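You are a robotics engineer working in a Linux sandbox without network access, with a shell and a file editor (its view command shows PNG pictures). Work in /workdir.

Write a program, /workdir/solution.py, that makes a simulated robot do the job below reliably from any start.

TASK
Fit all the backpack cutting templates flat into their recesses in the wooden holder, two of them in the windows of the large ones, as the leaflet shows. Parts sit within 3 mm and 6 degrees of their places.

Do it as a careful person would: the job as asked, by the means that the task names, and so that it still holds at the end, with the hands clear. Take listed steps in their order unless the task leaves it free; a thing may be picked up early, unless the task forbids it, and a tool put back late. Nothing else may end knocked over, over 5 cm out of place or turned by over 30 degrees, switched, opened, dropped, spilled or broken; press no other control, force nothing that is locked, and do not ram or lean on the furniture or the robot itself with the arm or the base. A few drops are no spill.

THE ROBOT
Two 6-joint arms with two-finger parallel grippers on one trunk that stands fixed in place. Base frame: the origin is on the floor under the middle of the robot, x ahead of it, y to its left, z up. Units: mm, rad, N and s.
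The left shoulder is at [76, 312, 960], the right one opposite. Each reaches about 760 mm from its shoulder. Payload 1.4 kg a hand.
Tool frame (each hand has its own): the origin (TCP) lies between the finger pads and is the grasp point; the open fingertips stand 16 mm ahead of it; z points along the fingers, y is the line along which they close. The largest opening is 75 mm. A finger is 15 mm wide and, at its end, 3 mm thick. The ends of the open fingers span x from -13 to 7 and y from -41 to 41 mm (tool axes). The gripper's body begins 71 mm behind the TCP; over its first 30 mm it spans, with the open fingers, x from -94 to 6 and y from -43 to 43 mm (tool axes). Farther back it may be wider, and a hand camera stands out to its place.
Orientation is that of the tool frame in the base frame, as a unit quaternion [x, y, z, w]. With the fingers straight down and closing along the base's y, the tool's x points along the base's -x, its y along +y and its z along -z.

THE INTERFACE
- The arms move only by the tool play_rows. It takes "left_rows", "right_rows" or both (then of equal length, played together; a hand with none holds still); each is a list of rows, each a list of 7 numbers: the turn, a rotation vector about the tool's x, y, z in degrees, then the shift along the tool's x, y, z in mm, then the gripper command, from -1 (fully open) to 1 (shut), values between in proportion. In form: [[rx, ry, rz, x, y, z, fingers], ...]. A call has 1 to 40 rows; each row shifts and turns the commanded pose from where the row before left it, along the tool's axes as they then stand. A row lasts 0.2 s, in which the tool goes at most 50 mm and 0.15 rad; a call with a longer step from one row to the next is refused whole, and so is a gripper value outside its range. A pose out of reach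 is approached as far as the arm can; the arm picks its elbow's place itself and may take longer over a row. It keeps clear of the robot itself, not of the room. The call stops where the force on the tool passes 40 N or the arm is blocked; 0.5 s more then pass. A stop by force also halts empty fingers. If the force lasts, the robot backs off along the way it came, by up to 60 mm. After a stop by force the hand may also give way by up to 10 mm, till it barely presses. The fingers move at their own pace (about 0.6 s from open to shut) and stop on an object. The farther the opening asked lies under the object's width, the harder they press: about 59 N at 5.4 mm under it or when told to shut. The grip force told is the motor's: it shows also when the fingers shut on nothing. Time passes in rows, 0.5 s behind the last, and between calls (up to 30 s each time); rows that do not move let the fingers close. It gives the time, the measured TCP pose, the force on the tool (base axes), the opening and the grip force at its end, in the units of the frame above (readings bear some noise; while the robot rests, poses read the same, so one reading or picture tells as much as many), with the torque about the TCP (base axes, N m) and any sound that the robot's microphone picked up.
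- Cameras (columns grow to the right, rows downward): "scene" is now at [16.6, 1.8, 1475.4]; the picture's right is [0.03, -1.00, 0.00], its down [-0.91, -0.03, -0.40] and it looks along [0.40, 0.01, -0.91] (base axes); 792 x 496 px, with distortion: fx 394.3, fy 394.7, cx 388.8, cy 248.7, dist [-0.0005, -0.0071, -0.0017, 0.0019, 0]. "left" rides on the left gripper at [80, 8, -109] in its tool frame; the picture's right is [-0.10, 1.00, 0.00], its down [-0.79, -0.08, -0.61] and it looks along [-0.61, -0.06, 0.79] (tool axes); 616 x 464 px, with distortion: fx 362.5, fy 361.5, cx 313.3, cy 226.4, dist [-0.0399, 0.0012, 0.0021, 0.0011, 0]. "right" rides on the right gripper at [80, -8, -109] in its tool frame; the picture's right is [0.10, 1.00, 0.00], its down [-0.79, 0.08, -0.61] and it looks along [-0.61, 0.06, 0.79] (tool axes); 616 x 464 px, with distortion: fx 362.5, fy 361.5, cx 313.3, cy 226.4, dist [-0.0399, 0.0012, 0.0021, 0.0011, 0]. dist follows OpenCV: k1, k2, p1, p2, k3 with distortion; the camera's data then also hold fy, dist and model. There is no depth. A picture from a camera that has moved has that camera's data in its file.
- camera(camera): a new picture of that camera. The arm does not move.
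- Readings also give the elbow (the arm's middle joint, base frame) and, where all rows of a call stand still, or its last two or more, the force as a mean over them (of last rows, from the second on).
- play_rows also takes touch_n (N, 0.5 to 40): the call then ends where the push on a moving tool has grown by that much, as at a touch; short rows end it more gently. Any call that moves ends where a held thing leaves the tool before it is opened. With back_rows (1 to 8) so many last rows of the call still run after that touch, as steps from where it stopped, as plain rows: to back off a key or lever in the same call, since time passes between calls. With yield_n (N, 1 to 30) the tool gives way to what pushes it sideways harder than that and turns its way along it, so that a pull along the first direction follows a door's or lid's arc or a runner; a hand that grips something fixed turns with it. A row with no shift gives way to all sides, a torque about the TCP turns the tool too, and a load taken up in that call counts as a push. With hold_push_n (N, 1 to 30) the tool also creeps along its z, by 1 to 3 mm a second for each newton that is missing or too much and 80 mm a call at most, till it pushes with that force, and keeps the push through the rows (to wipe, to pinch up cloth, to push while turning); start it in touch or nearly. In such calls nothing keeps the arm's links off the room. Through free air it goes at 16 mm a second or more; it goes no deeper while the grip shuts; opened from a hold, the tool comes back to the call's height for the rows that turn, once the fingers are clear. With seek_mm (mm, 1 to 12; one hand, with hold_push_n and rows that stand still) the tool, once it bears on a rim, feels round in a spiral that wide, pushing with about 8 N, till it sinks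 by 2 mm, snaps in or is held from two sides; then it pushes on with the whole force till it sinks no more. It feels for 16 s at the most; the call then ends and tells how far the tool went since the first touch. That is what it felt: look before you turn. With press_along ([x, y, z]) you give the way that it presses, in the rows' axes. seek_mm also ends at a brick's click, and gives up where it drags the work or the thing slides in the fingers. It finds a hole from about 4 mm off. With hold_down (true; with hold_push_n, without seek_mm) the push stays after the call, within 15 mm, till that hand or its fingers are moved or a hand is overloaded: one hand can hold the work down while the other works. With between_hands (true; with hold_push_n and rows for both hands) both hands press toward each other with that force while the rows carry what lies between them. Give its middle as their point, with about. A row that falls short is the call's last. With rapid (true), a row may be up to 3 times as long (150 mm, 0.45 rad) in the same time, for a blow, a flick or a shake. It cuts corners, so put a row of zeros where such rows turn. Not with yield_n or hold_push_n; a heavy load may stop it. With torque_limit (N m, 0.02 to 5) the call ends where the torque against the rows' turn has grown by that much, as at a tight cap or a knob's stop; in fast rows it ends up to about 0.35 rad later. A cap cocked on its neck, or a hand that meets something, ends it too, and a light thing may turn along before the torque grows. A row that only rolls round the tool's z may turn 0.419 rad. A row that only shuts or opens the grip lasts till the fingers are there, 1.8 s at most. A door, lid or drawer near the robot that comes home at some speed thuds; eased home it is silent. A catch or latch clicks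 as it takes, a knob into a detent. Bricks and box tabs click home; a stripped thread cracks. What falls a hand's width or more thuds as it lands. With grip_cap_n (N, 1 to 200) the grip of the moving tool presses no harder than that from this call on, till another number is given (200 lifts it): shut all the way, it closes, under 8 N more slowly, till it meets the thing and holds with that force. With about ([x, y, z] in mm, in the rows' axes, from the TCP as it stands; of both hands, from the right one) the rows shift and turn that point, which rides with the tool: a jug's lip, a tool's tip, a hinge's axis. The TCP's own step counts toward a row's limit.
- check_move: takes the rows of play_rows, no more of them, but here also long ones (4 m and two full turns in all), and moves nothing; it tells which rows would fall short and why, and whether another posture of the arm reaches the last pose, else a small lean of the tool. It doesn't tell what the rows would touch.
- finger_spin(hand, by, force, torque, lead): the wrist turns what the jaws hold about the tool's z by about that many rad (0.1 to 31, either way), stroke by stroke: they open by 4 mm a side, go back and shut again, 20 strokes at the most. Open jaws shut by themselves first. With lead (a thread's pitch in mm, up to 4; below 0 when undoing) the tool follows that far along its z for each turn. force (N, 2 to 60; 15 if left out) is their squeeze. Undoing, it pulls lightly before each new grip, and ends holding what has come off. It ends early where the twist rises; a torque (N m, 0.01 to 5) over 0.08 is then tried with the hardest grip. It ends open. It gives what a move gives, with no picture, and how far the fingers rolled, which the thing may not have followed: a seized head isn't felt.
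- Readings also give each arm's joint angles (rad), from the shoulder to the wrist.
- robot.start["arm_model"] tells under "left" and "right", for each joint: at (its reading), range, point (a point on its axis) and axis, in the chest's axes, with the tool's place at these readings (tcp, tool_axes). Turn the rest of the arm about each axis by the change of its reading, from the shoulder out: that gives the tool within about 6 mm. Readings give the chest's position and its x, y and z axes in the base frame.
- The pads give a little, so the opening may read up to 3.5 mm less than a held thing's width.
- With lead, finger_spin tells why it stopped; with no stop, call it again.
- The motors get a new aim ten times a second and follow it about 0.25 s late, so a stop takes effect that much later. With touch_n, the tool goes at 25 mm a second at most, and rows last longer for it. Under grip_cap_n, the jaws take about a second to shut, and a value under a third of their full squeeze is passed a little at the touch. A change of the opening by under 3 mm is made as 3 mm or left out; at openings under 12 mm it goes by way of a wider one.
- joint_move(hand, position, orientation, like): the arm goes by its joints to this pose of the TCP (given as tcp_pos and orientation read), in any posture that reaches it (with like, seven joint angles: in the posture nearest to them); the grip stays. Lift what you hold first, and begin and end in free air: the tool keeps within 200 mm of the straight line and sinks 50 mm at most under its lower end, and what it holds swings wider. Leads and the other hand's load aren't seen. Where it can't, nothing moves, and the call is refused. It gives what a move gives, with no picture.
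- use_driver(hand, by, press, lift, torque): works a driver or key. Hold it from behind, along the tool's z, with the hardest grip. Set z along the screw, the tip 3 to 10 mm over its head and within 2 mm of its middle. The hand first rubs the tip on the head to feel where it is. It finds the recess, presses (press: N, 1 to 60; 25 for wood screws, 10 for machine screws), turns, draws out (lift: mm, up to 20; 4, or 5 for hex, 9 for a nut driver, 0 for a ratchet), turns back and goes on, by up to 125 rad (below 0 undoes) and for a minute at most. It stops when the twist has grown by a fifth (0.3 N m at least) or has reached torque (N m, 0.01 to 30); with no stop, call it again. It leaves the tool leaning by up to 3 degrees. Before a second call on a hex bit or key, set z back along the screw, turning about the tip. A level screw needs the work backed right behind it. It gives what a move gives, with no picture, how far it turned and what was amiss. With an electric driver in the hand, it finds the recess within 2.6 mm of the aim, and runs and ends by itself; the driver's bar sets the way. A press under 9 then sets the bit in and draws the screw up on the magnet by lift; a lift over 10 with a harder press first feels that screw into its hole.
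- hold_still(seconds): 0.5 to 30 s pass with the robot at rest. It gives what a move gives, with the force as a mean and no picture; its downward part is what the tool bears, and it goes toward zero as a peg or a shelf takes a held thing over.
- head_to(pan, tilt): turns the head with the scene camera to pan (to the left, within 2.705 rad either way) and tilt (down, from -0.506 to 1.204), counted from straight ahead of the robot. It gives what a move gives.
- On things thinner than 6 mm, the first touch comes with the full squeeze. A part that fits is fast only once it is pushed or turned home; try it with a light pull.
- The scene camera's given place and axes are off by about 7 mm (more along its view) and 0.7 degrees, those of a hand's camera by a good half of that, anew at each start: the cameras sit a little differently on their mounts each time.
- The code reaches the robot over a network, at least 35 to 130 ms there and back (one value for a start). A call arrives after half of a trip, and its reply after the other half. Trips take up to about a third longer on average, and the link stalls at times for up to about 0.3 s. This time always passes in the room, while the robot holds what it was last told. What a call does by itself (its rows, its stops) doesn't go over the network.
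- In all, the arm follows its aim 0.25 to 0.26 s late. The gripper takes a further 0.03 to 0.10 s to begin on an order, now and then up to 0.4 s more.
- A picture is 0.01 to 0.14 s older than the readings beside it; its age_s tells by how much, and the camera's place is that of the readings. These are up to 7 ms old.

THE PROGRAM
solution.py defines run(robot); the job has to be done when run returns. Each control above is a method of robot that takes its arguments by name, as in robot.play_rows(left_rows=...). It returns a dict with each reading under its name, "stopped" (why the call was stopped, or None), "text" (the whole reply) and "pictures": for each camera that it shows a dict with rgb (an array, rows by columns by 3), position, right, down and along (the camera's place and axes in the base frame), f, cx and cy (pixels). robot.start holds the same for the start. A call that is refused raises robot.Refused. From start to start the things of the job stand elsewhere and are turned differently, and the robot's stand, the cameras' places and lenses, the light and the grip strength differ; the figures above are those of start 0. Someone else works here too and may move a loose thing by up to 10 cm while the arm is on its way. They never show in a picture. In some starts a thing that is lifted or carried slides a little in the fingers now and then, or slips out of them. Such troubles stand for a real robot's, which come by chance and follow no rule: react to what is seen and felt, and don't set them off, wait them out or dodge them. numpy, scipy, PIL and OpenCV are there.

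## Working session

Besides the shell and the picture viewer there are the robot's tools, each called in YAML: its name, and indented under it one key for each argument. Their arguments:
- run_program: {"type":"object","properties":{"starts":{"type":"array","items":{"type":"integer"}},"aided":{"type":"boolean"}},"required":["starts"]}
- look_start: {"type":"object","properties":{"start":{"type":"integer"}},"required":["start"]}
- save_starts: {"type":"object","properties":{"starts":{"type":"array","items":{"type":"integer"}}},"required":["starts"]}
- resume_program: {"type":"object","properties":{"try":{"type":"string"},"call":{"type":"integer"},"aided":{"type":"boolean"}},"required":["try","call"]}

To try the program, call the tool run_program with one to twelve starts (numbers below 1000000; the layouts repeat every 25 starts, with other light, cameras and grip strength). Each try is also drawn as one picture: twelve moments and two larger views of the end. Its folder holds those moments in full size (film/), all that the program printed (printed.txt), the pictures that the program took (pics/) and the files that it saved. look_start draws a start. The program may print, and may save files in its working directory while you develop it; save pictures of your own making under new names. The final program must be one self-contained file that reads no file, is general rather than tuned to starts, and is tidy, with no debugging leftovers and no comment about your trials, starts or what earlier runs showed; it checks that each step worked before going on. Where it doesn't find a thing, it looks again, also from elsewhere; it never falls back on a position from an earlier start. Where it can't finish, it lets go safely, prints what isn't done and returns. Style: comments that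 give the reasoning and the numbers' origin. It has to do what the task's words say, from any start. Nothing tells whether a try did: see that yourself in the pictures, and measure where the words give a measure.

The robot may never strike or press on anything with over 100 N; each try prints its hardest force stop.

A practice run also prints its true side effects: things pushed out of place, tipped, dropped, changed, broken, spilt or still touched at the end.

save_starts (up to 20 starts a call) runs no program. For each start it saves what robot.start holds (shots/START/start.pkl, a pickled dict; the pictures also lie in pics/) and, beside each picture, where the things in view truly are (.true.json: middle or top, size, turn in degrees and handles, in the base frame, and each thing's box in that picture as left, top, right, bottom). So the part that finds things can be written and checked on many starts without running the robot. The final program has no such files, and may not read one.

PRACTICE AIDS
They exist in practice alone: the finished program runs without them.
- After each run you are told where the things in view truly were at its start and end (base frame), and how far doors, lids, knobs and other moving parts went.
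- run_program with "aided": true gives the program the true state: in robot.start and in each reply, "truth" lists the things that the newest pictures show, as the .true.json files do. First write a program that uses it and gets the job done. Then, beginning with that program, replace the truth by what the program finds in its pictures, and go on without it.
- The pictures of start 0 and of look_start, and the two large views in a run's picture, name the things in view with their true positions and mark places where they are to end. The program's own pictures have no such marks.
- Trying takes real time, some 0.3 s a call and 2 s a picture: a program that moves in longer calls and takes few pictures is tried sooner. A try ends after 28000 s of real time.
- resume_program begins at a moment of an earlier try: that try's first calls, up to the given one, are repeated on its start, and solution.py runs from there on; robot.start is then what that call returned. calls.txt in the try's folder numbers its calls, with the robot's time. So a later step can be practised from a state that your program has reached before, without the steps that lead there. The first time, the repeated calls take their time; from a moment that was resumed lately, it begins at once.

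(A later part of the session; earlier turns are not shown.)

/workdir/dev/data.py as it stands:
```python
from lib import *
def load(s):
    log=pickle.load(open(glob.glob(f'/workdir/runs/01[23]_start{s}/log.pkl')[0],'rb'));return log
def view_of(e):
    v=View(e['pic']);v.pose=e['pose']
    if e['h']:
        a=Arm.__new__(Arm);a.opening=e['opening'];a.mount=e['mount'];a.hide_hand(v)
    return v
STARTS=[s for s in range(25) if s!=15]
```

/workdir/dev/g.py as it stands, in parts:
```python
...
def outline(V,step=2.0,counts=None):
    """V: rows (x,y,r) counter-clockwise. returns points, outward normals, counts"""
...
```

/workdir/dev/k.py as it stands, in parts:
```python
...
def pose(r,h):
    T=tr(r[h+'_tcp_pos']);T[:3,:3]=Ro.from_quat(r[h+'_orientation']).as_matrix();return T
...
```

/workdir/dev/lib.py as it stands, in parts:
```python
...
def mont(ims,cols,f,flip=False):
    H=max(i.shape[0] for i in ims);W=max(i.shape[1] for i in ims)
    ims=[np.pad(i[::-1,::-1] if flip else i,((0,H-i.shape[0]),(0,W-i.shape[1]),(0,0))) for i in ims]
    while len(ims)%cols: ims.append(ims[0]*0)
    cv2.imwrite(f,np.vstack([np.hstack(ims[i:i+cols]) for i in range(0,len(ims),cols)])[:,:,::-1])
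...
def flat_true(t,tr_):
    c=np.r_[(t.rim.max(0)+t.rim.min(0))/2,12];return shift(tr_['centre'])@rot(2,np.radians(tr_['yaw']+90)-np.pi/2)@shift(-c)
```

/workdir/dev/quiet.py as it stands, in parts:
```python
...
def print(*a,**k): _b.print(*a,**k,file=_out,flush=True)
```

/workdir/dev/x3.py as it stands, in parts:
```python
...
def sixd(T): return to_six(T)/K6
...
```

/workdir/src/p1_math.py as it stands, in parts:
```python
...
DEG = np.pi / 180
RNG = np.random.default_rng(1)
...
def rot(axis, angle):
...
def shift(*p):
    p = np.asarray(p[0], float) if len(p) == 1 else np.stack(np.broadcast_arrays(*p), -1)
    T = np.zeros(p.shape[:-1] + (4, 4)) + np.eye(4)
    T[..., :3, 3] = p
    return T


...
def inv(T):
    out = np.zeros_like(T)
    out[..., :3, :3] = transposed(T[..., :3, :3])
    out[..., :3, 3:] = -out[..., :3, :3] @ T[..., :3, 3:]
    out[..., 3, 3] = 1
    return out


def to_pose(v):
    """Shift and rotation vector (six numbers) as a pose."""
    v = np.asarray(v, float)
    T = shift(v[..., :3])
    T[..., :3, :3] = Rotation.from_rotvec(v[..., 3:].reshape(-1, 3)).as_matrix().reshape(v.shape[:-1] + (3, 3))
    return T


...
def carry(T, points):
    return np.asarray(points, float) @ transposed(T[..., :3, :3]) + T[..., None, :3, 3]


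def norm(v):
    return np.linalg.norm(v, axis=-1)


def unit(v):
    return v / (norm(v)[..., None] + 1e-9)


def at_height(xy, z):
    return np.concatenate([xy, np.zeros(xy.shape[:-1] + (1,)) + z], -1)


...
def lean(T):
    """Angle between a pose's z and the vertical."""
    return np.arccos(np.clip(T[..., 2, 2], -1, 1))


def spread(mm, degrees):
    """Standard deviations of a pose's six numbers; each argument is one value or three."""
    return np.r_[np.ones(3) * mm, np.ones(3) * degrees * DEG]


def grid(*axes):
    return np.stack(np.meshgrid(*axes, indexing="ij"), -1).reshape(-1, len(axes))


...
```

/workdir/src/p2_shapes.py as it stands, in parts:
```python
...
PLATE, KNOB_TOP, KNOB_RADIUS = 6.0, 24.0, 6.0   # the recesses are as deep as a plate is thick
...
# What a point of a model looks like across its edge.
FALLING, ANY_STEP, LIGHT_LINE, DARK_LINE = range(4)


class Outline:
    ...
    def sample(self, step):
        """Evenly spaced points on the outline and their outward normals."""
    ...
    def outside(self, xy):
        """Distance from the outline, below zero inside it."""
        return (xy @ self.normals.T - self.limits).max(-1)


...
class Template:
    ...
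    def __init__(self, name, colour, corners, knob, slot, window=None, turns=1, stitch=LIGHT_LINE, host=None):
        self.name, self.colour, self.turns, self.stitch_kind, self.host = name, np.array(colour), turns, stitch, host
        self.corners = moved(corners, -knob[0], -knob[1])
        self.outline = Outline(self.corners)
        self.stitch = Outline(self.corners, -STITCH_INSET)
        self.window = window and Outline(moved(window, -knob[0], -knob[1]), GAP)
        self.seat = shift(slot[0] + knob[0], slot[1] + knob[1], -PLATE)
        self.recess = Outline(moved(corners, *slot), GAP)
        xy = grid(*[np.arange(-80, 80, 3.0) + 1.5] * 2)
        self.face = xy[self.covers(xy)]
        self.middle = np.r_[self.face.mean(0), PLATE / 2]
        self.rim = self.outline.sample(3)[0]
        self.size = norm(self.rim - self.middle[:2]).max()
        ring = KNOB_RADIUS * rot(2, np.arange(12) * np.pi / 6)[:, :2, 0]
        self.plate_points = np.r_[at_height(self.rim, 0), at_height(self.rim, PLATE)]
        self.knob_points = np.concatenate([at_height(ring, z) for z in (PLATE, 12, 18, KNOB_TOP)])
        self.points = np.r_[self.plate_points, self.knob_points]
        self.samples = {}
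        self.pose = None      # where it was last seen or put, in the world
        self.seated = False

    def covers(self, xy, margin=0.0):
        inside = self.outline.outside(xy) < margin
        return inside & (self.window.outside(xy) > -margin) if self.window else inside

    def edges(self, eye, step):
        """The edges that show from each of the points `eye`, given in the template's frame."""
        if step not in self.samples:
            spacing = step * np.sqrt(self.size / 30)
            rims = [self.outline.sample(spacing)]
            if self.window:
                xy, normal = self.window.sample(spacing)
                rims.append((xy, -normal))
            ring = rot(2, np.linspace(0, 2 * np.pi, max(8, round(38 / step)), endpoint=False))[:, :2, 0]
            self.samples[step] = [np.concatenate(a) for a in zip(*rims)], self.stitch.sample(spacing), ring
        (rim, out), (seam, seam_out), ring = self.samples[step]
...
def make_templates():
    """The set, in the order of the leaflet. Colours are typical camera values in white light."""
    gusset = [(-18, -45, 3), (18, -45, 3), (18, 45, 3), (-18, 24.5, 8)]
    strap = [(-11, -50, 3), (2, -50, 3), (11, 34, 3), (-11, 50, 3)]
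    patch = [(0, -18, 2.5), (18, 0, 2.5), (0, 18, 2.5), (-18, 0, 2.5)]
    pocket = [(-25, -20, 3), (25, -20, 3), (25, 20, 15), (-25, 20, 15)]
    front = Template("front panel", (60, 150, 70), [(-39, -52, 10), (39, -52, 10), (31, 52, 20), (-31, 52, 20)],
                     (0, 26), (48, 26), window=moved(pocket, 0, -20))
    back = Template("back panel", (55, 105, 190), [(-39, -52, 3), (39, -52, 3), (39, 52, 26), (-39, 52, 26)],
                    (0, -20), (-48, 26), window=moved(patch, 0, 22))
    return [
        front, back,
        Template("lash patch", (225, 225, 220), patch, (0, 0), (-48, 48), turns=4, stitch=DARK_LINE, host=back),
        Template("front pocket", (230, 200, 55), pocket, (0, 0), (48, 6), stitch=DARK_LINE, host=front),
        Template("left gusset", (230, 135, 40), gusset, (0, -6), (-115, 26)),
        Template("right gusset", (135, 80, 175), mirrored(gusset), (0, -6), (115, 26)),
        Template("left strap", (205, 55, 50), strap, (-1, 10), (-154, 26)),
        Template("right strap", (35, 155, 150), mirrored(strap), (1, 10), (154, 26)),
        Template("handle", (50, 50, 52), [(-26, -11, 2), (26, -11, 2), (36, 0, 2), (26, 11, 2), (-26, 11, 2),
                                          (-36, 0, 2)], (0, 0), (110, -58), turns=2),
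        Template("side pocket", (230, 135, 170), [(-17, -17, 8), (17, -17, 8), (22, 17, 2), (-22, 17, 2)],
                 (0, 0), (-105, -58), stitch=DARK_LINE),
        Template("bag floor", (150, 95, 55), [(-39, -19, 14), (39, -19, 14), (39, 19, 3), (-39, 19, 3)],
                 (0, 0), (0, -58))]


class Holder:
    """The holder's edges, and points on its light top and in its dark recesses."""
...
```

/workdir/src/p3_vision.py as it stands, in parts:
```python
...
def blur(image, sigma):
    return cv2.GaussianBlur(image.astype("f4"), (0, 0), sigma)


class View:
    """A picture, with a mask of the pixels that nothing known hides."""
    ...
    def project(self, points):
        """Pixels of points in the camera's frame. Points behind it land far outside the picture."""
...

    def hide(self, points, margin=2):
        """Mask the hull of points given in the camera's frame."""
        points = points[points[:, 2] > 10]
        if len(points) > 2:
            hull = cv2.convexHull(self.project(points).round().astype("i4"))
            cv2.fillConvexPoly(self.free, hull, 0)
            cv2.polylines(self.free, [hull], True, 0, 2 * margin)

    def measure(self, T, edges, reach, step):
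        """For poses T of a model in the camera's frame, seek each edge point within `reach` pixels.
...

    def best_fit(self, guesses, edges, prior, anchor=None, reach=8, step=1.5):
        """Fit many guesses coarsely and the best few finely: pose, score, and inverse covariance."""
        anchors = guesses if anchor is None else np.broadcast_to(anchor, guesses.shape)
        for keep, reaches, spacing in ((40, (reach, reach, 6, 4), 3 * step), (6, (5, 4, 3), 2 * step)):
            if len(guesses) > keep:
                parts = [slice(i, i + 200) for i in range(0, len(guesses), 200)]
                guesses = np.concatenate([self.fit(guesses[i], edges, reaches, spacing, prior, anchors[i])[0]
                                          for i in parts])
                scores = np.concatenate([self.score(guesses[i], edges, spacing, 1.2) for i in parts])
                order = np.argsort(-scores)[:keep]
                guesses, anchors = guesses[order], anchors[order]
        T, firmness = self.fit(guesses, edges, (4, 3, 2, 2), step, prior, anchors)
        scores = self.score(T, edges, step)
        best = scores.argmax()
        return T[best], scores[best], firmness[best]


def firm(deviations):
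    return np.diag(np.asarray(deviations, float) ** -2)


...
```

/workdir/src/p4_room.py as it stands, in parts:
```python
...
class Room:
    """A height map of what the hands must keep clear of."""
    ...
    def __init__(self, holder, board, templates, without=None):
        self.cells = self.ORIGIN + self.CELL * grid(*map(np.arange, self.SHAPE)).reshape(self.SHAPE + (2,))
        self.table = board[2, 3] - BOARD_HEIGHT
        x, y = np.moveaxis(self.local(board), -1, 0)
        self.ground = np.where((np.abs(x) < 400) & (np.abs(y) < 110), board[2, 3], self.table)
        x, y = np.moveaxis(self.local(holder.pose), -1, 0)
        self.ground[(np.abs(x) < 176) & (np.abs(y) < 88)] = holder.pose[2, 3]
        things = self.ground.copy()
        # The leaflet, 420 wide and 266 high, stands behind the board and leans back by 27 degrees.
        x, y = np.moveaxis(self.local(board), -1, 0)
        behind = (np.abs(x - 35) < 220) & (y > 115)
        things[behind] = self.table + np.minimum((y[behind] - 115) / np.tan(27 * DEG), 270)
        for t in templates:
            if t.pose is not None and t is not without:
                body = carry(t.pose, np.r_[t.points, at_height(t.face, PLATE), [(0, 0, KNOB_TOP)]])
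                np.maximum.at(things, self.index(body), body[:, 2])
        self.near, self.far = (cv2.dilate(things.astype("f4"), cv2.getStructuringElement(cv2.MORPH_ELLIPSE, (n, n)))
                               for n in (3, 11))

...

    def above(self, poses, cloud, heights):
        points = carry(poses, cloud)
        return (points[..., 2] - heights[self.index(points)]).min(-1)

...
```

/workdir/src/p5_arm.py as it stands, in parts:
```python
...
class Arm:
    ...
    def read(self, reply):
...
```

```bash
cd /workdir; python - <<'E'
import re
s=open('src/p2_shapes.py').read()
s=s.replace('''        self.name, self.colour, self.turns, self.stitch_kind, self.host = name, np.array(colour), turns, stitch, host
''','''        self.name, self.colour, self.turns, self.stitch_kind, self.host = name, colour, turns, stitch, host
''')
s=s.replace('''"""The set, in the order of the leaflet. Colours are typical camera values in white light."""''','''"""The set, in the order of the leaflet. A colour is a hue in degrees and a strength, see CHROMA."""''')
for a,b in [('(60, 150, 70)','(173, 0.3)'),('(55, 105, 190)','(-114, 0.27)'),('(225, 225, 220)','WHITE'),('(230, 200, 55)','(83, 0.65)'),('(230, 135, 40)','(65, 0.7)'),('(135, 80, 175)','(-38, 0.22)'),('(205, 55, 50)','(36, 0.62)'),('(35, 155, 150)','(-153, 0.5)'),('(50, 50, 52)','BLACK'),('(230, 135, 170)','(3, 0.22)'),('(150, 95, 55)','(54, 0.3)')]:
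    assert a in s;s=s.replace(a,b)
s=s.replace('''FALLING, ANY_STEP, LIGHT_LINE, DARK_LINE = range(4)
''','''FALLING, ANY_STEP, LIGHT_LINE, DARK_LINE = range(4)
WHITE, BLACK = "white", "black"
''')
s=s.replace('''        self.samples = {}
''','''        self.hull = ConvexHull(self.points)
        self.samples = {}
''')
s=s.replace('''    def edges(self, eye, step):
        """The edges that show from each of the points `eye`, given in the template's frame."""
''','''    def attitudes(self, count):
        """Random ways to lie other than flat: leaning on an edge, or toppled onto a face of the hull."""
        a, b, c = np.moveaxis(self.points[self.hull.simplices], 1, 0)
        normals = self.hull.equations[:, :3]
        area = norm(np.cross(b - a, c - a)) * (normals[:, 2] > -0.9)
        toppled = normals[RNG.choice(len(area), count // 2, p=area / area.sum())]
        tilt = np.r_[np.arccos(-toppled[:, 2]), RNG.uniform(8, 65, count // 2) * DEG]
        toward = np.r_[np.arctan2(toppled[:, 1], toppled[:, 0]), RNG.uniform(0, 2 * np.pi, count // 2)]
        return rot(2, RNG.uniform(0, 2 * np.pi, len(tilt))) @ rot(1, tilt) @ rot(2, -toward)

    def edges(self, eye, step):
        """The edges that show from each of the points `eye`, given in the template's frame."""
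''')
open('src/p2_shapes.py','w').write(s)
s=open('src/p3_vision.py').read()
s=s.replace('''    def hide(self, points, margin=2):''','''    def ray(self, uv):
        """The direction in the world that a pixel looks along."""
        p = self.picture
        ray = np.r_[(uv - [p["cx"], p["cy"]]) / p["f"], 1]
        ray[:2] += (uv - self.project(100 * ray)) / p["f"]
        return self.pose[:3, :3] @ ray

    def hide(self, points, margin=2):''')
s=s.replace('''    def best_fit(self, guesses, edges, prior, anchor=None, reach=8, step=1.5):
        """Fit many guesses coarsely and the best few finely: pose, score, and inverse covariance."""''','''    def best_fit(self, guesses, edges, prior, anchor=None, reach=8, step=1.5, favour=lambda T: 1):
        """Fit many guesses coarsely and the best few finely: pose, score, and inverse covariance."""''')
s=s.replace("order = np.argsort(-scores)[:keep]","order = np.argsort(-scores * favour(guesses))[:keep]")
s=s.replace("        scores = self.score(T, edges, step)\n","        scores = self.score(T, edges, step) * favour(T)\n")
open('src/p3_vision.py','w').write(s)
E
cat > src/p6_find.py <<'E'


# ------------------------------------------------------------------------- finding the templates

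# Two axes across the grey of log RGB. Shade moves a colour only a little in their plane.
CHROMA = np.array([[1, -1, 0] / np.sqrt(2), [1, 1, -2] / np.sqrt(6)], "f4")
LYING_FLAT = firm(spread([15, 15, 2.5], [0.5, 0.5, 20]))
LYING_ANYHOW = firm(spread(10, 15))


def disc(diameter):
    return cv2.getStructuringElement(cv2.MORPH_ELLIPSE, (int(diameter) | 1,) * 2)


class Finder:
    """Looks for templates anywhere in a hand camera's picture: by colour first, then by their edges."""

    def __init__(self, view, room):
        self.view, self.room, self.eye = view, room, view.pose[:3, 3]
        self.scale = view.picture["f"] * -view.pose[2, 2] / (self.eye[2] - room.table)   # pixels per mm
        smooth = blur(view.log, 1.2)
        self.grey, chroma = smooth.mean(2), smooth @ CHROMA.T
        # Board and table are grey, so their tint is that of the light and the camera.
        uv = view.pixels(room.plain)
        uv = uv[sample(view.free, uv) > 0.99]
        self.chroma = chroma - (np.median(sample(chroma, uv), 0) if len(uv) > 20 else 0)

    def standing_out(self, sign, mm):
        """How much lighter (sign 1) or darker (-1) than their surroundings things under this size are."""
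        small = cv2.resize(sign * self.grey, None, fx=0.25, fy=0.25, interpolation=cv2.INTER_AREA)
        around = cv2.morphologyEx(small, cv2.MORPH_OPEN, disc(mm * self.scale / 4))
        return sign * self.grey - cv2.resize(around, self.grey.shape[::-1])

    def tint(self, t):
        """For each pixel, how well it suits the template's plate (0 to 1)."""
        if t.colour in (WHITE, BLACK):
            plain = np.clip(2 - norm(self.chroma) / 0.12, 0, 1)
            if t.colour == WHITE:
                return plain * np.clip(self.standing_out(1, 50) / 0.3, 0, 1)
            return plain * np.clip((np.log(175) - self.grey) / 0.4, 0, 1)
        hue, strength = t.colour
        along, across = np.moveaxis(self.chroma @ rot(2, hue * DEG)[:2, :2] / strength, -1, 0)
        return (np.clip(2 * (along - 2 * np.abs(across)), 0, 1) * np.clip(4.5 - 2 * along, 0, 1)).astype("f4")

    def spots(self, t, tint):
        """The likeliest pixels for a point of the template, and that point."""
        if t.colour == BLACK:
            # Black hardly shows on a dark table, but its metal knob does.
            clue = np.clip(self.standing_out(1, 18), 0, 0.8) * blur(tint, 9 * self.scale)
            clue, point, size = cv2.erode(clue, disc(3 * self.scale)), np.array([0, 0, 20.0]), 8
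        else:
            clue, point, size = tint, t.middle, t.size
        clue = blur(cv2.resize(clue * self.view.free, None, fx=0.25, fy=0.25, interpolation=cv2.INTER_AREA),
                    size * self.scale / 8)
        rows, columns = np.nonzero((clue == cv2.dilate(clue, disc(7))) & (clue > 0.04))
        order = np.argsort(-clue[rows, columns])
        return np.c_[columns, rows][order] * 4 + 1.5, point

    def laid(self, t, attitudes, point, spot):
        """Poses that rest on the ground with `point` near the line of sight to `spot`."""
        ray, count = unit(spot - self.eye), len(attitudes)
        ground = self.room.height(spot + RNG.normal(size=(count, 3)) * t.size / 2)
        offset = attitudes[:, :3, :3] @ point
        height = ground + offset[:, 2] - carry(attitudes, t.points[t.hull.vertices])[..., 2].min(1)
        where = self.eye + ray * ((height - self.eye[2]) / ray[2])[:, None]
        return shift(where - offset + at_height(RNG.normal(size=(count, 2)) * (1 + t.size / 15), 0)) @ attitudes

    def on_ground(self, uv):
        ray = self.view.ray(uv)
        for level in self.room.levels:
            spot = self.eye + ray * (level + PLATE - self.eye[2]) / min(ray[2], -0.1)
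            if self.room.height(spot) > level - 1:
                break
        return spot

    def search(self, t, near=None, radius=np.inf, count=3):
        """The best pose of the template at up to `count` spots, and its score."""
        view, tint = self.view, self.tint(t)
        pixels, point = self.spots(t, tint)
        spots = [s for s in map(self.on_ground, pixels)
                 if self.room.may_lie(s) and (near is None or norm(s - near) < radius)][:count]
        face = at_height(t.face[(norm(t.face) > 9) & t.covers(t.face, -1.5)][::1 + len(t.face) // 60], PLATE / 2)

        def favour(T):
            uv = view.project(carry(T, face))
            seen = sample(view.free, uv)
            colour = (sample(tint, uv) * seen).sum(1) / (seen.sum(1) + 1)
            gap = self.room.above(view.pose @ T, t.points[t.hull.vertices], self.room.ground)
            return np.minimum(0.4 + colour, 1) / (1 + (gap / 12) ** 4)

        found = [(None, 0.0)]
        flat = rot(2, np.linspace(0, 2 * np.pi, 144, endpoint=False))
        for prior, bonus, enough in ((LYING_FLAT, 0.05, 0.68), (LYING_ANYHOW, 0.0, 1.0)):
            for spot in spots:
                guesses = inv(view.pose) @ self.laid(t, flat if bonus else t.attitudes(1000), point, spot)
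                T, score, _ = view.best_fit(guesses, t.edges, prior, favour=favour)
                found.append((view.pose @ T, score + bonus))
                if score > enough:
                    return found[-1]
        return max(found, key=lambda f: f[1])
E
python - <<'E'
s=open('/workdir/src/p4_room.py').read()
s=s.replace('''        things = self.ground.copy()
''','''        self.board, self.levels = board, (holder.pose[2, 3], board[2, 3], self.table)
        xy = grid(np.arange(-450, 451, 10.0), np.arange(-140, 141, 10.0))
        self.plain = carry(board, at_height(xy[np.abs(xy[:, 0]) > 185], 0))
        things = self.ground.copy()
''')
s=s.replace('''    def above(self''','''    def may_lie(self, point):
        x, y, _ = carry(inv(self.board), point[None])[0]
        return abs(x) < 620 and -200 < y < (115 if abs(x - 35) < 220 else 260)

    def above(self''')
open('/workdir/src/p4_room.py','w').write(s)
E
cat > dev/w4.py <<'E'
from data import *
import multiprocessing as mp
cv2.setNumThreads(1)
def work(s):
    TS=make_templates();N={t.name:t for t in TS};H=Holder(TS)
    log=load(s);T2W=inv(log[0]['W2T']);H.pose=log[0]['holder'];board=H.pose@shift(0,-14,-18);room=Room(H,board,TS);res=[]
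    for i,e in enumerate(log):
        if e['tag']!='part': continue
        t=N[e['name']];q=[q for q in log[0]['truth'] if q['name'].startswith(t.name)][0]
        if len(sys.argv)>1 and not (q.get('tilt',0)>3 or t.colour in(WHITE,BLACK)): continue
        v=view_of(e);t0=time.time();P,sc=Finder(v,room).search(t);dt=time.time()-t0
        if P is None: res.append((s,i,t.name,q.get('tilt',0),None,0,np.ones(3)*99,0,0,dt));continue
        c=carry(inv(T2W)@P,[np.r_[(t.rim.max(0)+t.rim.min(0))/2,12]])[0]-q['centre']
        dy=(np.degrees(np.arctan2(*(inv(T2W)@P)[1::-1,0]))-q['yaw']+180/t.turns)%(360/t.turns)-180/t.turns
        res.append((s,i,t.name,q.get('tilt',0),P,sc,c,np.degrees(lean(P)),dy,dt))
    return res
if __name__=='__main__':
    R=sum(mp.Pool(2).map(work,STARTS),[]);pickle.dump(R,open('v/w4.pkl','wb'))
    for s,i,n,tl,P,sc,c,l,dy,dt in R:
        bad=norm(c)>9 or abs(l-tl)>6 or (tl<80 and abs(dy)>6)
        if bad or tl>3 or sc<.6: print('BAD' if bad else '   ',s,i,n,tl,f'{sc:.2f}',c.round(),round(l),round(dy),f'{dt:.1f}s')
    print(len(R),np.percentile([r[5] for r in R],[5,25,50,75]),np.mean([r[-1] for r in R]))
E
export OMP_NUM_THREADS=1 OPENBLAS_NUM_THREADS=1; time python dev/w4.py
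```

```text
BAD 0 6 front pocket 0 0.71 [ -72. -178.   -2.] 81 -71 1.6s
BAD 0 7 lash patch 0 0.65 [ 85. 102.   5.] 172 -39 1.7s
BAD 0 8 right strap 0 0.54 [-38.   6.   5.] 140 -18 0.7s
BAD 0 9 left gusset 0 0.62 [-16.   0.   0.] 0 0 1.8s
BAD 0 10 side pocket 44 0.76 [  3.  -1. -12.] 167 180 1.3s
BAD 0 16 right gusset 0 0.65 [-7.  8.  3.] 126 -2 0.8s
BAD 0 17 left strap 0 0.66 [-12.   1.   6.] 2 1 0.7s
    1 5 front panel 0 0.53 [-2. -2. -1.] 0 -2 2.2s
BAD 1 7 lash patch 0 0.63 [ 52. 139.   5.] 60 -23 1.6s
BAD 1 8 right strap 21 0.50 [-6. 11.  6.] 14 -10 0.7s
BAD 1 9 left gusset 0 0.66 [ 7. -1.  1.] 1 -180 1.7s
    1 10 side pocket 27 0.78 [-3. -2.  1.] 27 0 2.0s
BAD 1 16 right gusset 0 0.60 [-16.   4.   2.] 137 2 0.8s
BAD 1 18 bag floor 0 0.57 [  75. -164.   21.] 155 90 1.9s
    2 5 front panel 0 0.49 [ 1. -3. -2.] 0 3 2.1s
BAD 2 6 front pocket 0 0.60 [-4. -3.  1.] 0 180 2.0s
BAD 2 7 lash patch 0 0.63 [-108.  164.  -19.] 89 8 1.3s
BAD 2 8 right strap 21 0.48 [-35.  19.  44.] 65 68 0.8s
BAD 2 16 right gusset 0 0.58 [-26.  -7.  19.] 91 88 0.8s
BAD 2 17 left strap 90 0.64 [-15.   5.   6.] 90 -2 0.8s
BAD 2 18 bag floor 0 0.66 [ 112. -195.   20.] 141 13 1.9s
BAD 3 5 front panel 0 0.52 [-2.  3. -2.] 176 -179 2.1s
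BAD 3 7 lash patch 0 0.75 [96. 94. -0.] 168 -23 1.7s
BAD 3 8 right strap 0 0.68 [-10.  23.  37.] 62 111 0.8s
BAD 3 10 side pocket 37 0.57 [ 2. -1. -0.] 126 81 0.6s
BAD 3 15 back panel 0 0.49 [-6.  8. -1.] 153 -89 2.2s
BAD 3 16 right gusset 0 0.59 [-23.  -1.   1.] 150 173 0.7s
BAD 4 5 front panel 0 0.54 [-2.  4. -6.] 176 -179 2.5s
BAD 4 7 lash patch 113 0.59 [-19. 182.  27.] 55 5 1.4s
BAD 4 8 right strap 22 0.50 [-30.  32.  38.] 63 83 0.7s
BAD 4 9 left gusset 0 0.68 [9. 0. 1.] 0 -180 1.7s
BAD 4 10 side pocket 39 0.61 [  5.   1. -11.] 133 -167 1.8s
BAD 4 16 right gusset 23 0.48 [-38.  12.   7.] 150 -166 0.8s
BAD 4 17 left strap 0 0.61 [-8.  5.  0.] 0 0 1.2s
BAD 4 18 bag floor 0 0.69 [-5. -1. -0.] 1 180 1.8s
BAD 5 7 lash patch 0 0.66 [-96. -32. -14.] 85 -33 1.4s
BAD 5 8 right strap 101 0.64 [-13.  -0.   2.] 102 -10 0.8s
BAD 5 18 bag floor 0 0.77 [  75. -232.   44.] 62 -41 1.9s
    6 5 front panel 0 0.60 [ 0. -1. -0.] 0 1 2.5s
BAD 6 6 front pocket 0 0.76 [-102. -171.   -5.] 88 -135 1.8s
    6 7 lash patch 113 0.72 [-1.  3.  0.] 118 -44 1.5s
BAD 6 8 right strap 22 0.74 [-12.  20.  30.] 49 94 0.7s
BAD 6 17 left strap 0 0.78 [0. 1. 6.] 36 0 1.2s
BAD 6 18 bag floor 0 0.78 [  55. -274.   47.] 61 77 1.7s
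BAD 7 5 front panel 0 0.54 [-4. -6. -3.] 158 177 1.2s
BAD 7 7 lash patch 0 0.63 [128. 102.   3.] 168 -18 1.6s
BAD 7 8 right strap 21 0.54 [-23.  17.   5.] 147 -174 0.7s
BAD 7 10 side pocket 0 0.57 [-3.  4. -6.] 140 -178 1.5s
BAD 7 18 bag floor 0 0.64 [ 63. 134. -21.] 123 -164 2.0s
BAD 8 5 front panel 0 0.51 [-4.  5.  1.] 176 -179 2.5s
BAD 8 6 front pocket 0 0.79 [ 105. -294.   -8.] 90 179 1.9s
BAD 8 7 lash patch 0 0.68 [148.  99.  -2.] 169 -37 1.7s
BAD 8 8 right strap 0 0.56 [-18.  -1.  -6.] 163 0 0.8s
BAD 8 18 bag floor 0 0.60 [-5. -7.  0.] 0 180 2.0s
BAD 8 19 handle 106 0.52 [-13. -24.   4.] 149 4 1.9s
BAD 9 7 lash patch 51 0.69 [128.  15.  13.] 120 39 1.6s
BAD 9 8 right strap 0 0.69 [-27.  19.  27.] 41 -133 0.7s
BAD 9 9 left gusset 0 0.71 [ -90. -197.   -7.] 78 129 1.8s
BAD 9 10 side pocket 45 0.68 [ 3. -1.  7.] 128 -172 2.0s
BAD 9 15 back panel 0 0.45 [-45.   7.  45.] 57 -35 1.3s
BAD 9 17 left strap 13 0.73 [-9. -6. -8.] 157 167 1.8s
    9 19 handle 56 0.68 [-7.  0.  5.] 57 -1 1.7s
    10 7 lash patch 113 0.70 [-5.  3.  5.] 115 -1 1.5s
BAD 10 8 right strap 0 0.55 [-21.   8.  33.] 65 8 0.7s
BAD 10 16 right gusset 0 0.60 [-13.   5.  -0.] 0 0 0.8s
BAD 10 17 left strap 0 0.52 [-10. -19.  18.] 87 115 1.5s
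BAD 10 18 bag floor 0 0.60 [ -8. -17.  -0.] 163 -3 2.1s
BAD 10 19 handle 0 0.63 [ 57. -26.  28.] 57 20 1.9s
BAD 11 5 front panel 0 0.56 [-5.  5.  1.] 177 -180 2.9s
    11 7 lash patch 113 0.70 [-6.  1.  5.] 115 -44 1.6s
BAD 11 8 right strap 0 0.58 [-29.   3.  -0.] 159 -174 0.8s
    11 15 back panel 0 0.43 [1. 5. 0.] 0 0 1.5s
BAD 11 16 right gusset 0 0.70 [-40.   1.  34.] 92 72 0.9s
BAD 12 5 front panel 0 0.55 [-4.  5. -6.] 176 -179 1.3s
BAD 12 7 lash patch 113 0.72 [ 59. 174.  26.] 69 35 1.6s
BAD 12 8 right strap 0 0.61 [-36.  10.  35.] 53 13 0.7s
    12 10 side pocket 45 0.78 [-5.  2. -0.] 44 1 1.3s
    12 16 right gusset 0 0.59 [-5.  1.  0.] 0 0 0.8s
BAD 13 7 lash patch 113 0.73 [117. 130.  25.] 171 35 1.6s
BAD 13 8 right strap 21 0.66 [-22.   7.  37.] 58 -123 0.7s
BAD 13 9 left gusset 0 0.65 [-0.  0. -1.] 0 -180 2.2s
BAD 13 10 side pocket 28 0.70 [ 51. 253.  23.] 58 17 1.9s
BAD 13 17 left strap 0 0.61 [-35. -13.  37.] 54 -42 0.8s
    14 5 front panel 0 0.59 [ 5. -3. -2.] 0 0 1.4s
BAD 14 7 lash patch 0 0.62 [ 84. 134.   4.] 57 -42 1.6s
BAD 14 8 right strap 0 0.50 [-37.  -5.  32.] 90 -24 0.7s
BAD 14 17 left strap 23 0.54 [-12. -16.  28.] 62 129 1.6s
BAD 14 18 bag floor 0 0.61 [ 103. -218.   19.] 155 -132 1.8s
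BAD 16 5 front panel 0 0.58 [19.  1. -1.] 0 0 3.1s
BAD 16 7 lash patch 0 0.80 [143.  26.   0.] 159 -35 1.6s
BAD 16 8 right strap 0 0.62 [-17.  -2.  35.] 94 12 0.8s
BAD 16 16 right gusset 0 0.70 [-10.   0.  -0.] 0 0 0.9s
BAD 16 17 left strap 19 0.54 [ -3. -16.  -3.] 132 -172 0.9s
BAD 16 18 bag floor 0 0.70 [  83. -215.   21.] 135 80 2.2s
BAD 17 7 lash patch 0 0.68 [ -2. 204.   6.] 43 27 1.5s
BAD 17 8 right strap 0 0.68 [-12.  -2.   5.] 0 1 0.8s
BAD 17 9 left gusset 0 0.71 [-12.  -2.   0.] 1 -180 2.1s
BAD 17 17 left strap 0 0.69 [-35.  19.  33.] 45 92 0.8s
BAD 17 18 bag floor 0 0.65 [-5.  1. -0.] 0 179 2.0s
BAD 18 7 lash patch 113 0.48 [ 33. 147.  19.] 131 22 1.8s
BAD 18 9 left gusset 0 0.66 [-1.  1. -0.] 0 -180 1.9s
BAD 18 17 left strap 0 0.64 [-10.   2.   2.] 0 0 0.8s
    19 5 front panel 0 0.60 [ 3. -2. -2.] 0 0 2.0s
BAD 19 7 lash patch 113 0.63 [ 72. 180.  28.] 87 23 1.5s
BAD 19 8 right strap 0 0.55 [-30.   0.  -1.] 161 -176 0.7s
BAD 19 17 left strap 117 0.53 [-24.  -1.  35.] 94 -9 1.2s
BAD 19 18 bag floor 0 0.76 [  91. -204.   21.] 127 31 1.8s
BAD 20 5 front panel 0 0.49 [-5. -9. -5.] 176 179 2.3s
BAD 20 7 lash patch 0 0.61 [116. 164.   5.] 57 24 1.6s
BAD 20 10 side pocket 49 0.56 [  4. -12.   8.] 131 175 1.5s
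BAD 20 18 bag floor 0 0.70 [ 2. -4. -3.] 135 180 1.6s
BAD 20 19 handle 106 0.63 [-6. -2.  4.] 143 12 1.9s
BAD 21 7 lash patch 0 0.55 [154. 249.  28.] 45 -26 1.4s
BAD 21 8 right strap 0 0.58 [-27.   2.  -3.] 179 -173 0.7s
BAD 21 16 right gusset 0 0.60 [-0.  2.  1.] 0 180 0.8s
    21 17 left strap 13 0.79 [-1.  2.  0.] 12 0 0.8s
BAD 21 18 bag floor 0 0.65 [  84. -202.   19.] 142 76 1.8s
    22 5 front panel 0 0.56 [-0.  0. -5.] 0 -1 2.7s
BAD 22 7 lash patch 53 0.66 [ 69. 171.  18.] 77 23 1.7s
BAD 22 10 side pocket 0 0.57 [-9.  6.  0.] 131 107 1.6s
BAD 22 17 left strap 101 0.74 [-11.   2.   9.] 98 73 1.4s
BAD 22 18 bag floor 0 0.59 [  55. -299.   27.] 31 -137 1.9s
BAD 22 19 handle 0 0.57 [25. 22. 25.] 58 -4 1.7s
BAD 23 5 front panel 0 0.56 [-4. -6. -4.] 164 176 1.4s
BAD 23 7 lash patch 45 0.58 [ 19. 124.  13.] 178 -19 1.8s
BAD 23 8 right strap 0 0.60 [-19.  -0.   9.] 8 0 0.8s
BAD 23 17 left strap 0 0.63 [-34. -12.  35.] 53 -15 0.8s
BAD 23 18 bag floor 0 0.89 [ 100. -194.   42.] 47 14 1.9s
    24 5 front panel 0 0.57 [ 1. -0. -1.] 0 0 1.4s
BAD 24 7 lash patch 113 0.68 [122. 138.  25.] 176 -40 1.8s
BAD 24 8 right strap 0 0.54 [-23.   1.   0.] 0 0 0.7s
BAD 24 15 back panel 0 0.55 [ 0.  2. -0.] 1 -180 1.3s
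BAD 24 18 bag floor 0 0.66 [-3. -5.  1.] 150 -8 2.0s
264 [0.52 0.62 0.72 0.8 ] 0.960193398323926
real	2m12.235s
user	4m5.168s
sys	0m8.942s
```

```bash
cd /workdir; cat > dev/w5.py <<'E'
from data import *
import multiprocessing as mp
cv2.setNumThreads(1)
def work(s):
    TS=make_templates();log=load(s);T2W=inv(log[0]['W2T']);res=[]
    for i,e in enumerate(log):
        if e['tag']!='part': continue
        v=view_of(e)
        for k,t in enumerate(TS):
            q=[q for q in log[0]['truth'] if q['name'].startswith(t.name)][0]
            if q.get('tilt',0)>1: continue
            T0=inv(v.pose)@T2W@flat_true(t,q)
            if sample(v.free,v.project(carry(T0,t.points))).mean()<.97: continue
            G=T0@to_pose(RNG.normal(size=(40,6))*spread([4,4,2],[.01,.01,1]))
            T,sc,_=v.best_fit(G,t.edges,firm(spread([10,10,3],[.4,.4,2])),T0)
            res.append((s,i,k,T,sc,sixd(inv(T0)@T)))
    return res
if __name__=='__main__':
    R=sum(mp.Pool(2).map(work,STARTS),[]);pickle.dump(R,open('v/flat.pkl','wb'))
    for k,t in enumerate(make_templates()):
        r=[x for x in R if x[2]==k];D=np.array([x[5] for x in r]);print(t.name,len(r),np.percentile([x[4] for x in r],[5,50,95]),np.median(D,0),D.std(0))
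E
cat > dev/w6.py <<'E'
from data import *
TS=make_templates();R=pickle.load(open('v/flat.pkl','rb'));L={s:load(s) for s in STARTS};out=[];S=4.5
for k,t in enumerate(TS):
    lo=t.rim.min(0)-5;hi=t.rim.max(0)+5;xs=np.arange(lo[0],hi[0],1/S);ys=np.arange(hi[1],lo[1],-1/S);g=np.stack(np.meshgrid(xs,ys),-1);acc=[];top=[]
    for s,i,kk,T,sc,_ in R:
        if kk!=k or sc<.4: continue
        v=View(L[s][i]['pic'])
        for z,a in((6,acc),(23.8,top)): a.append(sample(v.rgb.astype('f4'),v.project(carry(T,at_height(g.reshape(-1,2),z)))).reshape(g.shape[:2]+(3,)))
    im=np.mean(acc,0);m=norm(g)<9;im[m]=np.mean(top,0)[m];im=np.clip(im*1.4,0,255).astype('u1')
    ring=6*rot(2,np.arange(24)*np.pi/12)[:,:2,0]
    for P in [t.outline.sample(3)[0],t.stitch.sample(3)[0],ring]+([t.window.sample(3)[0]] if t.window else []):
        for p in P: cv2.circle(im,(int((p[0]-xs[0])*S*16),int((ys[0]-p[1])*S*16)),14,(255,0,255) if k not in(5,9) else (0,255,0),-1,cv2.LINE_AA,4)
    out.append(im)
def row(ims):
    H=max(i.shape[0] for i in ims);return np.hstack([np.pad(i,((0,H-i.shape[0]),(0,2),(0,0))) for i in ims])
mont([row([out[i] for i in(0,1,4,5,6,7)]),row([out[i] for i in(2,3,8,9,10)])],1,'v/a.png')
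E
export OMP_NUM_THREADS=1 OPENBLAS_NUM_THREADS=1; time python dev/w5.py; python dev/w6.py
```

```text
front panel 40 [0.66 0.71 0.76] [ 0.51 -0.97 -0.09 -0.07 -0.11 -0.01] [1.54 1.62 0.89 0.22 0.12 0.15]
back panel 27 [0.71 0.74 0.79] [ 1.66  1.1  -0.2   0.04  0.08  0.11] [0.83 1.36 0.8  0.15 0.11 0.13]
lash patch 29 [0.48 0.54 0.7 ] [-2.32 -2.16 -0.48  0.02 -0.   -0.03] [4.   3.32 5.09 0.07 0.06 0.34]
front pocket 48 [0.58 0.69 0.75] [ 3.54 -0.54  0.61  0.04 -0.01 -0.03] [3.49 2.37 1.18 0.1  0.11 0.36]
left gusset 63 [0.73 0.87 0.91] [ 0.08  1.34 -0.27 -0.03  0.06  0.08] [1.57 2.29 1.07 0.2  0.13 0.16]
right gusset 72 [0.62 0.79 0.86] [-0.95 -1.91 -0.43  0.02 -0.02  0.03] [1.7  2.28 1.17 0.18 0.14 0.15]
left strap 26 [0.74 0.8  0.88] [ 0.57  0.97 -0.47  0.02  0.03 -0.15] [2.67 2.44 0.99 0.11 0.12 0.3 ]
right strap 49 [0.74 0.81 0.87] [-0.88  1.84 -1.15 -0.08  0.13  0.19] [1.54 2.22 1.47 0.12 0.14 0.28]
handle 36 [0.59 0.84 0.92] [-0.28  0.33 -0.73 -0.02 -0.01 -0.19] [3.68 3.37 1.28 0.11 0.11 0.23]
side pocket 34 [0.5  0.68 0.78] [-3.35  0.13 -0.58  0.03  0.11  0.04] [3.39 2.16 1.7  0.06 0.12 0.17]
bag floor 35 [0.55 0.83 0.93] [ 0.62  3.96 -0.17  0.15 -0.07 -0.13] [2.58 3.52 1.32 0.17 0.13 0.28]
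real	0m12.063s
user	0m22.812s
sys	0m0.364s
```

View /workdir/v/a.png

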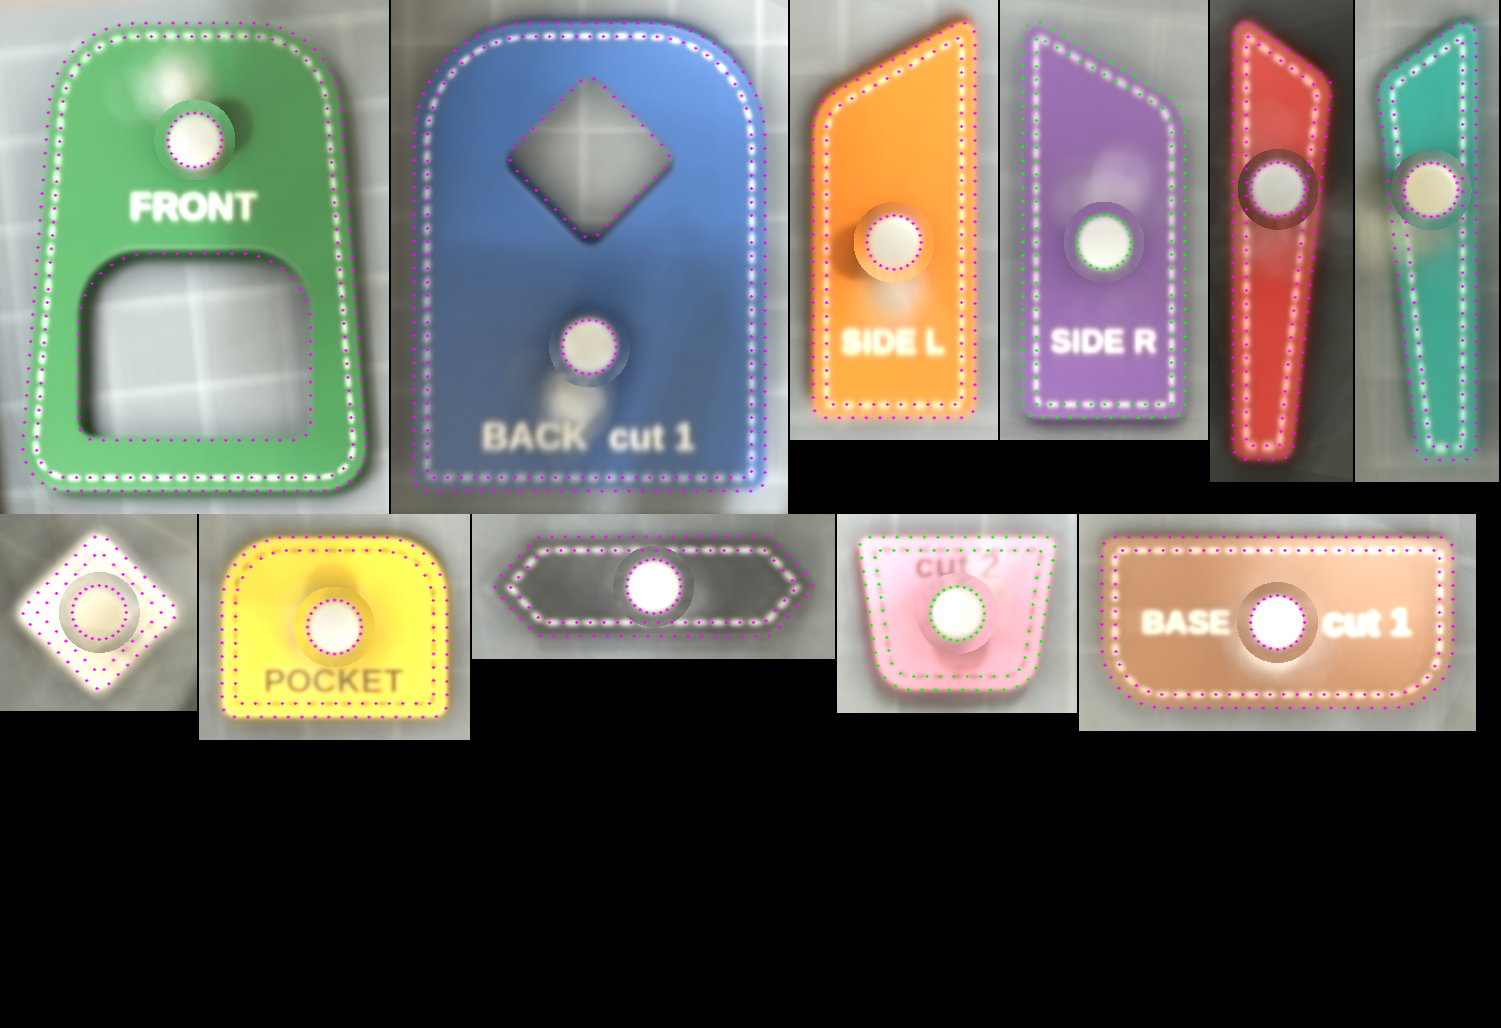

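```bash
cd /workdir; cat > dev/w7.py <<'E'
from data import *
TS=make_templates();R=pickle.load(open('v/flat.pkl','rb'));L={s:load(s) for s in STARTS};V={}
print('knob dx dy | window dx dy grow | outline grow | stitch in | knob r, top')
for k,t in enumerate(TS):
    A=np.eye(9)*1e-2;b=np.zeros(9);prof={}
    for s,i,kk,T,sc,_ in R:
        if kk!=k or sc<.5: continue
        if (s,i) not in V: V[s,i]=view_of(L[s][i])
        v=V[s,i];P,D,K,W=t.edges(inv(T[None])[:,:3,3],1.5);P=P[0];D=D[0]
        off,cl,w,J,_=v.measure(T[None],t.edges,3,1.5);off,cl,w,J=off[0],cl[0],w[0],J[0]
        knob=P[:,2]>7;st=K!=ANY_STEP;win=~knob&~st&(t.outline.outside(P[:,:2])<-2);rim=~knob&~st&~win
        out=np.c_[D[:,1],-D[:,0],0*D[:,0]];g=J[:,:3];gn=(g*out).sum(1);rad=(g[:,:2]*unit(P[:,:2])).sum(1)
        Jp=np.c_[g[:,0]*knob,g[:,1]*knob,g[:,0]*win,g[:,1]*win,-gn*win,gn*rim,-gn*st,rad*knob,g[:,2]*(P[:,2]>23)]
        ww=w*cl*(np.abs(off)<2.2)/.25
        F=np.c_[J,Jp];M=F.T*ww@F;r=F.T*ww@off;M[:6,:6]+=firm(spread([10,10,1.5],[.3,.3,2]))
        S=M[6:,:6]@np.linalg.inv(M[:6,:6]);A+=M[6:,6:]-S@M[:6,6:];b+=r[6:]-S@r[:6]
    print(f'{t.name:14}',np.linalg.solve(A,b))
E
python dev/w7.py
```

```text
knob dx dy | window dx dy grow | outline grow | stitch in | knob r, top
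front panel    [-0.12  0.49  0.26  0.77  0.22  0.24 -0.29 -0.   -0.6 ]
back panel     [-0.08 -0.28  0.07 -0.12  0.49  0.27 -0.47  0.17 -0.11]
lash patch     [-0.   -0.09  0.    0.    0.    0.14 -0.22 -0.01  0.26]
front pocket   [-0.   -0.06  0.    0.    0.   -0.03 -0.11 -0.07 -0.17]
left gusset    [ 0.1  -0.03  0.    0.    0.   -0.02 -0.05  0.13 -0.02]
right gusset   [ 0.04 -0.01  0.    0.    0.   -0.02 -0.1  -0.04 -0.14]
left strap     [-0.11  0.    0.    0.    0.   -0.05 -0.    0.14 -0.19]
right strap    [-0.01 -0.18  0.    0.    0.   -0.02 -0.04  0.18 -0.25]
handle         [ 0.01 -0.03  0.    0.    0.   -0.12  0.01  0.03  0.04]
side pocket    [-0.04  0.03  0.    0.    0.    0.01 -0.06 -0.24  0.21]
bag floor      [-0.03  0.01  0.    0.    0.   -0.07 -0.06 -0.19 -0.21]
```

```bash
cd /workdir; sed -i 's/window=moved(pocket, 0, -20))/window=moved(pocket, 0, -19))/; s/pocket, (0, 0), (48, 6)/pocket, (0, 0), (48, 7)/' src/p2_shapes.py; cat > dev/w8.py <<'E'
from data import *
TS=make_templates();N={t.name:t for t in TS};H=Holder(TS);out=[]
a=list(map(int,sys.argv[1:]))
for s,i in zip(a[::2],a[1::2]):
    log=load(s);H.pose=log[0]['holder'];room=Room(H,H.pose@shift(0,-14,-18),TS);e=log[i];t=N[e['name']];v=view_of(e);F=Finder(v,room);ti=F.tint(t)
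    im=cv2.cvtColor((ti*v.free*255).astype('u1'),cv2.COLOR_GRAY2RGB);px,_=F.spots(t,ti)
    px=[p for p in px if room.may_lie(F.on_ground(p))][:3]
    for k,p in enumerate(px): cv2.circle(im,tuple(p.astype(int)),8-2*k,(255,0,0),2)
    out+=[cv2.resize(x[::-1,::-1],None,fx=.42,fy=.42,interpolation=cv2.INTER_AREA) for x in(v.rgb,im)]
mont(out,6,'v/a.png')
E
python dev/w8.py 0 6 0 7 0 8 0 9 0 16 5 18 3 15 8 19 13 10 19 17 2 7 22 19
```

```text
(no output)
```

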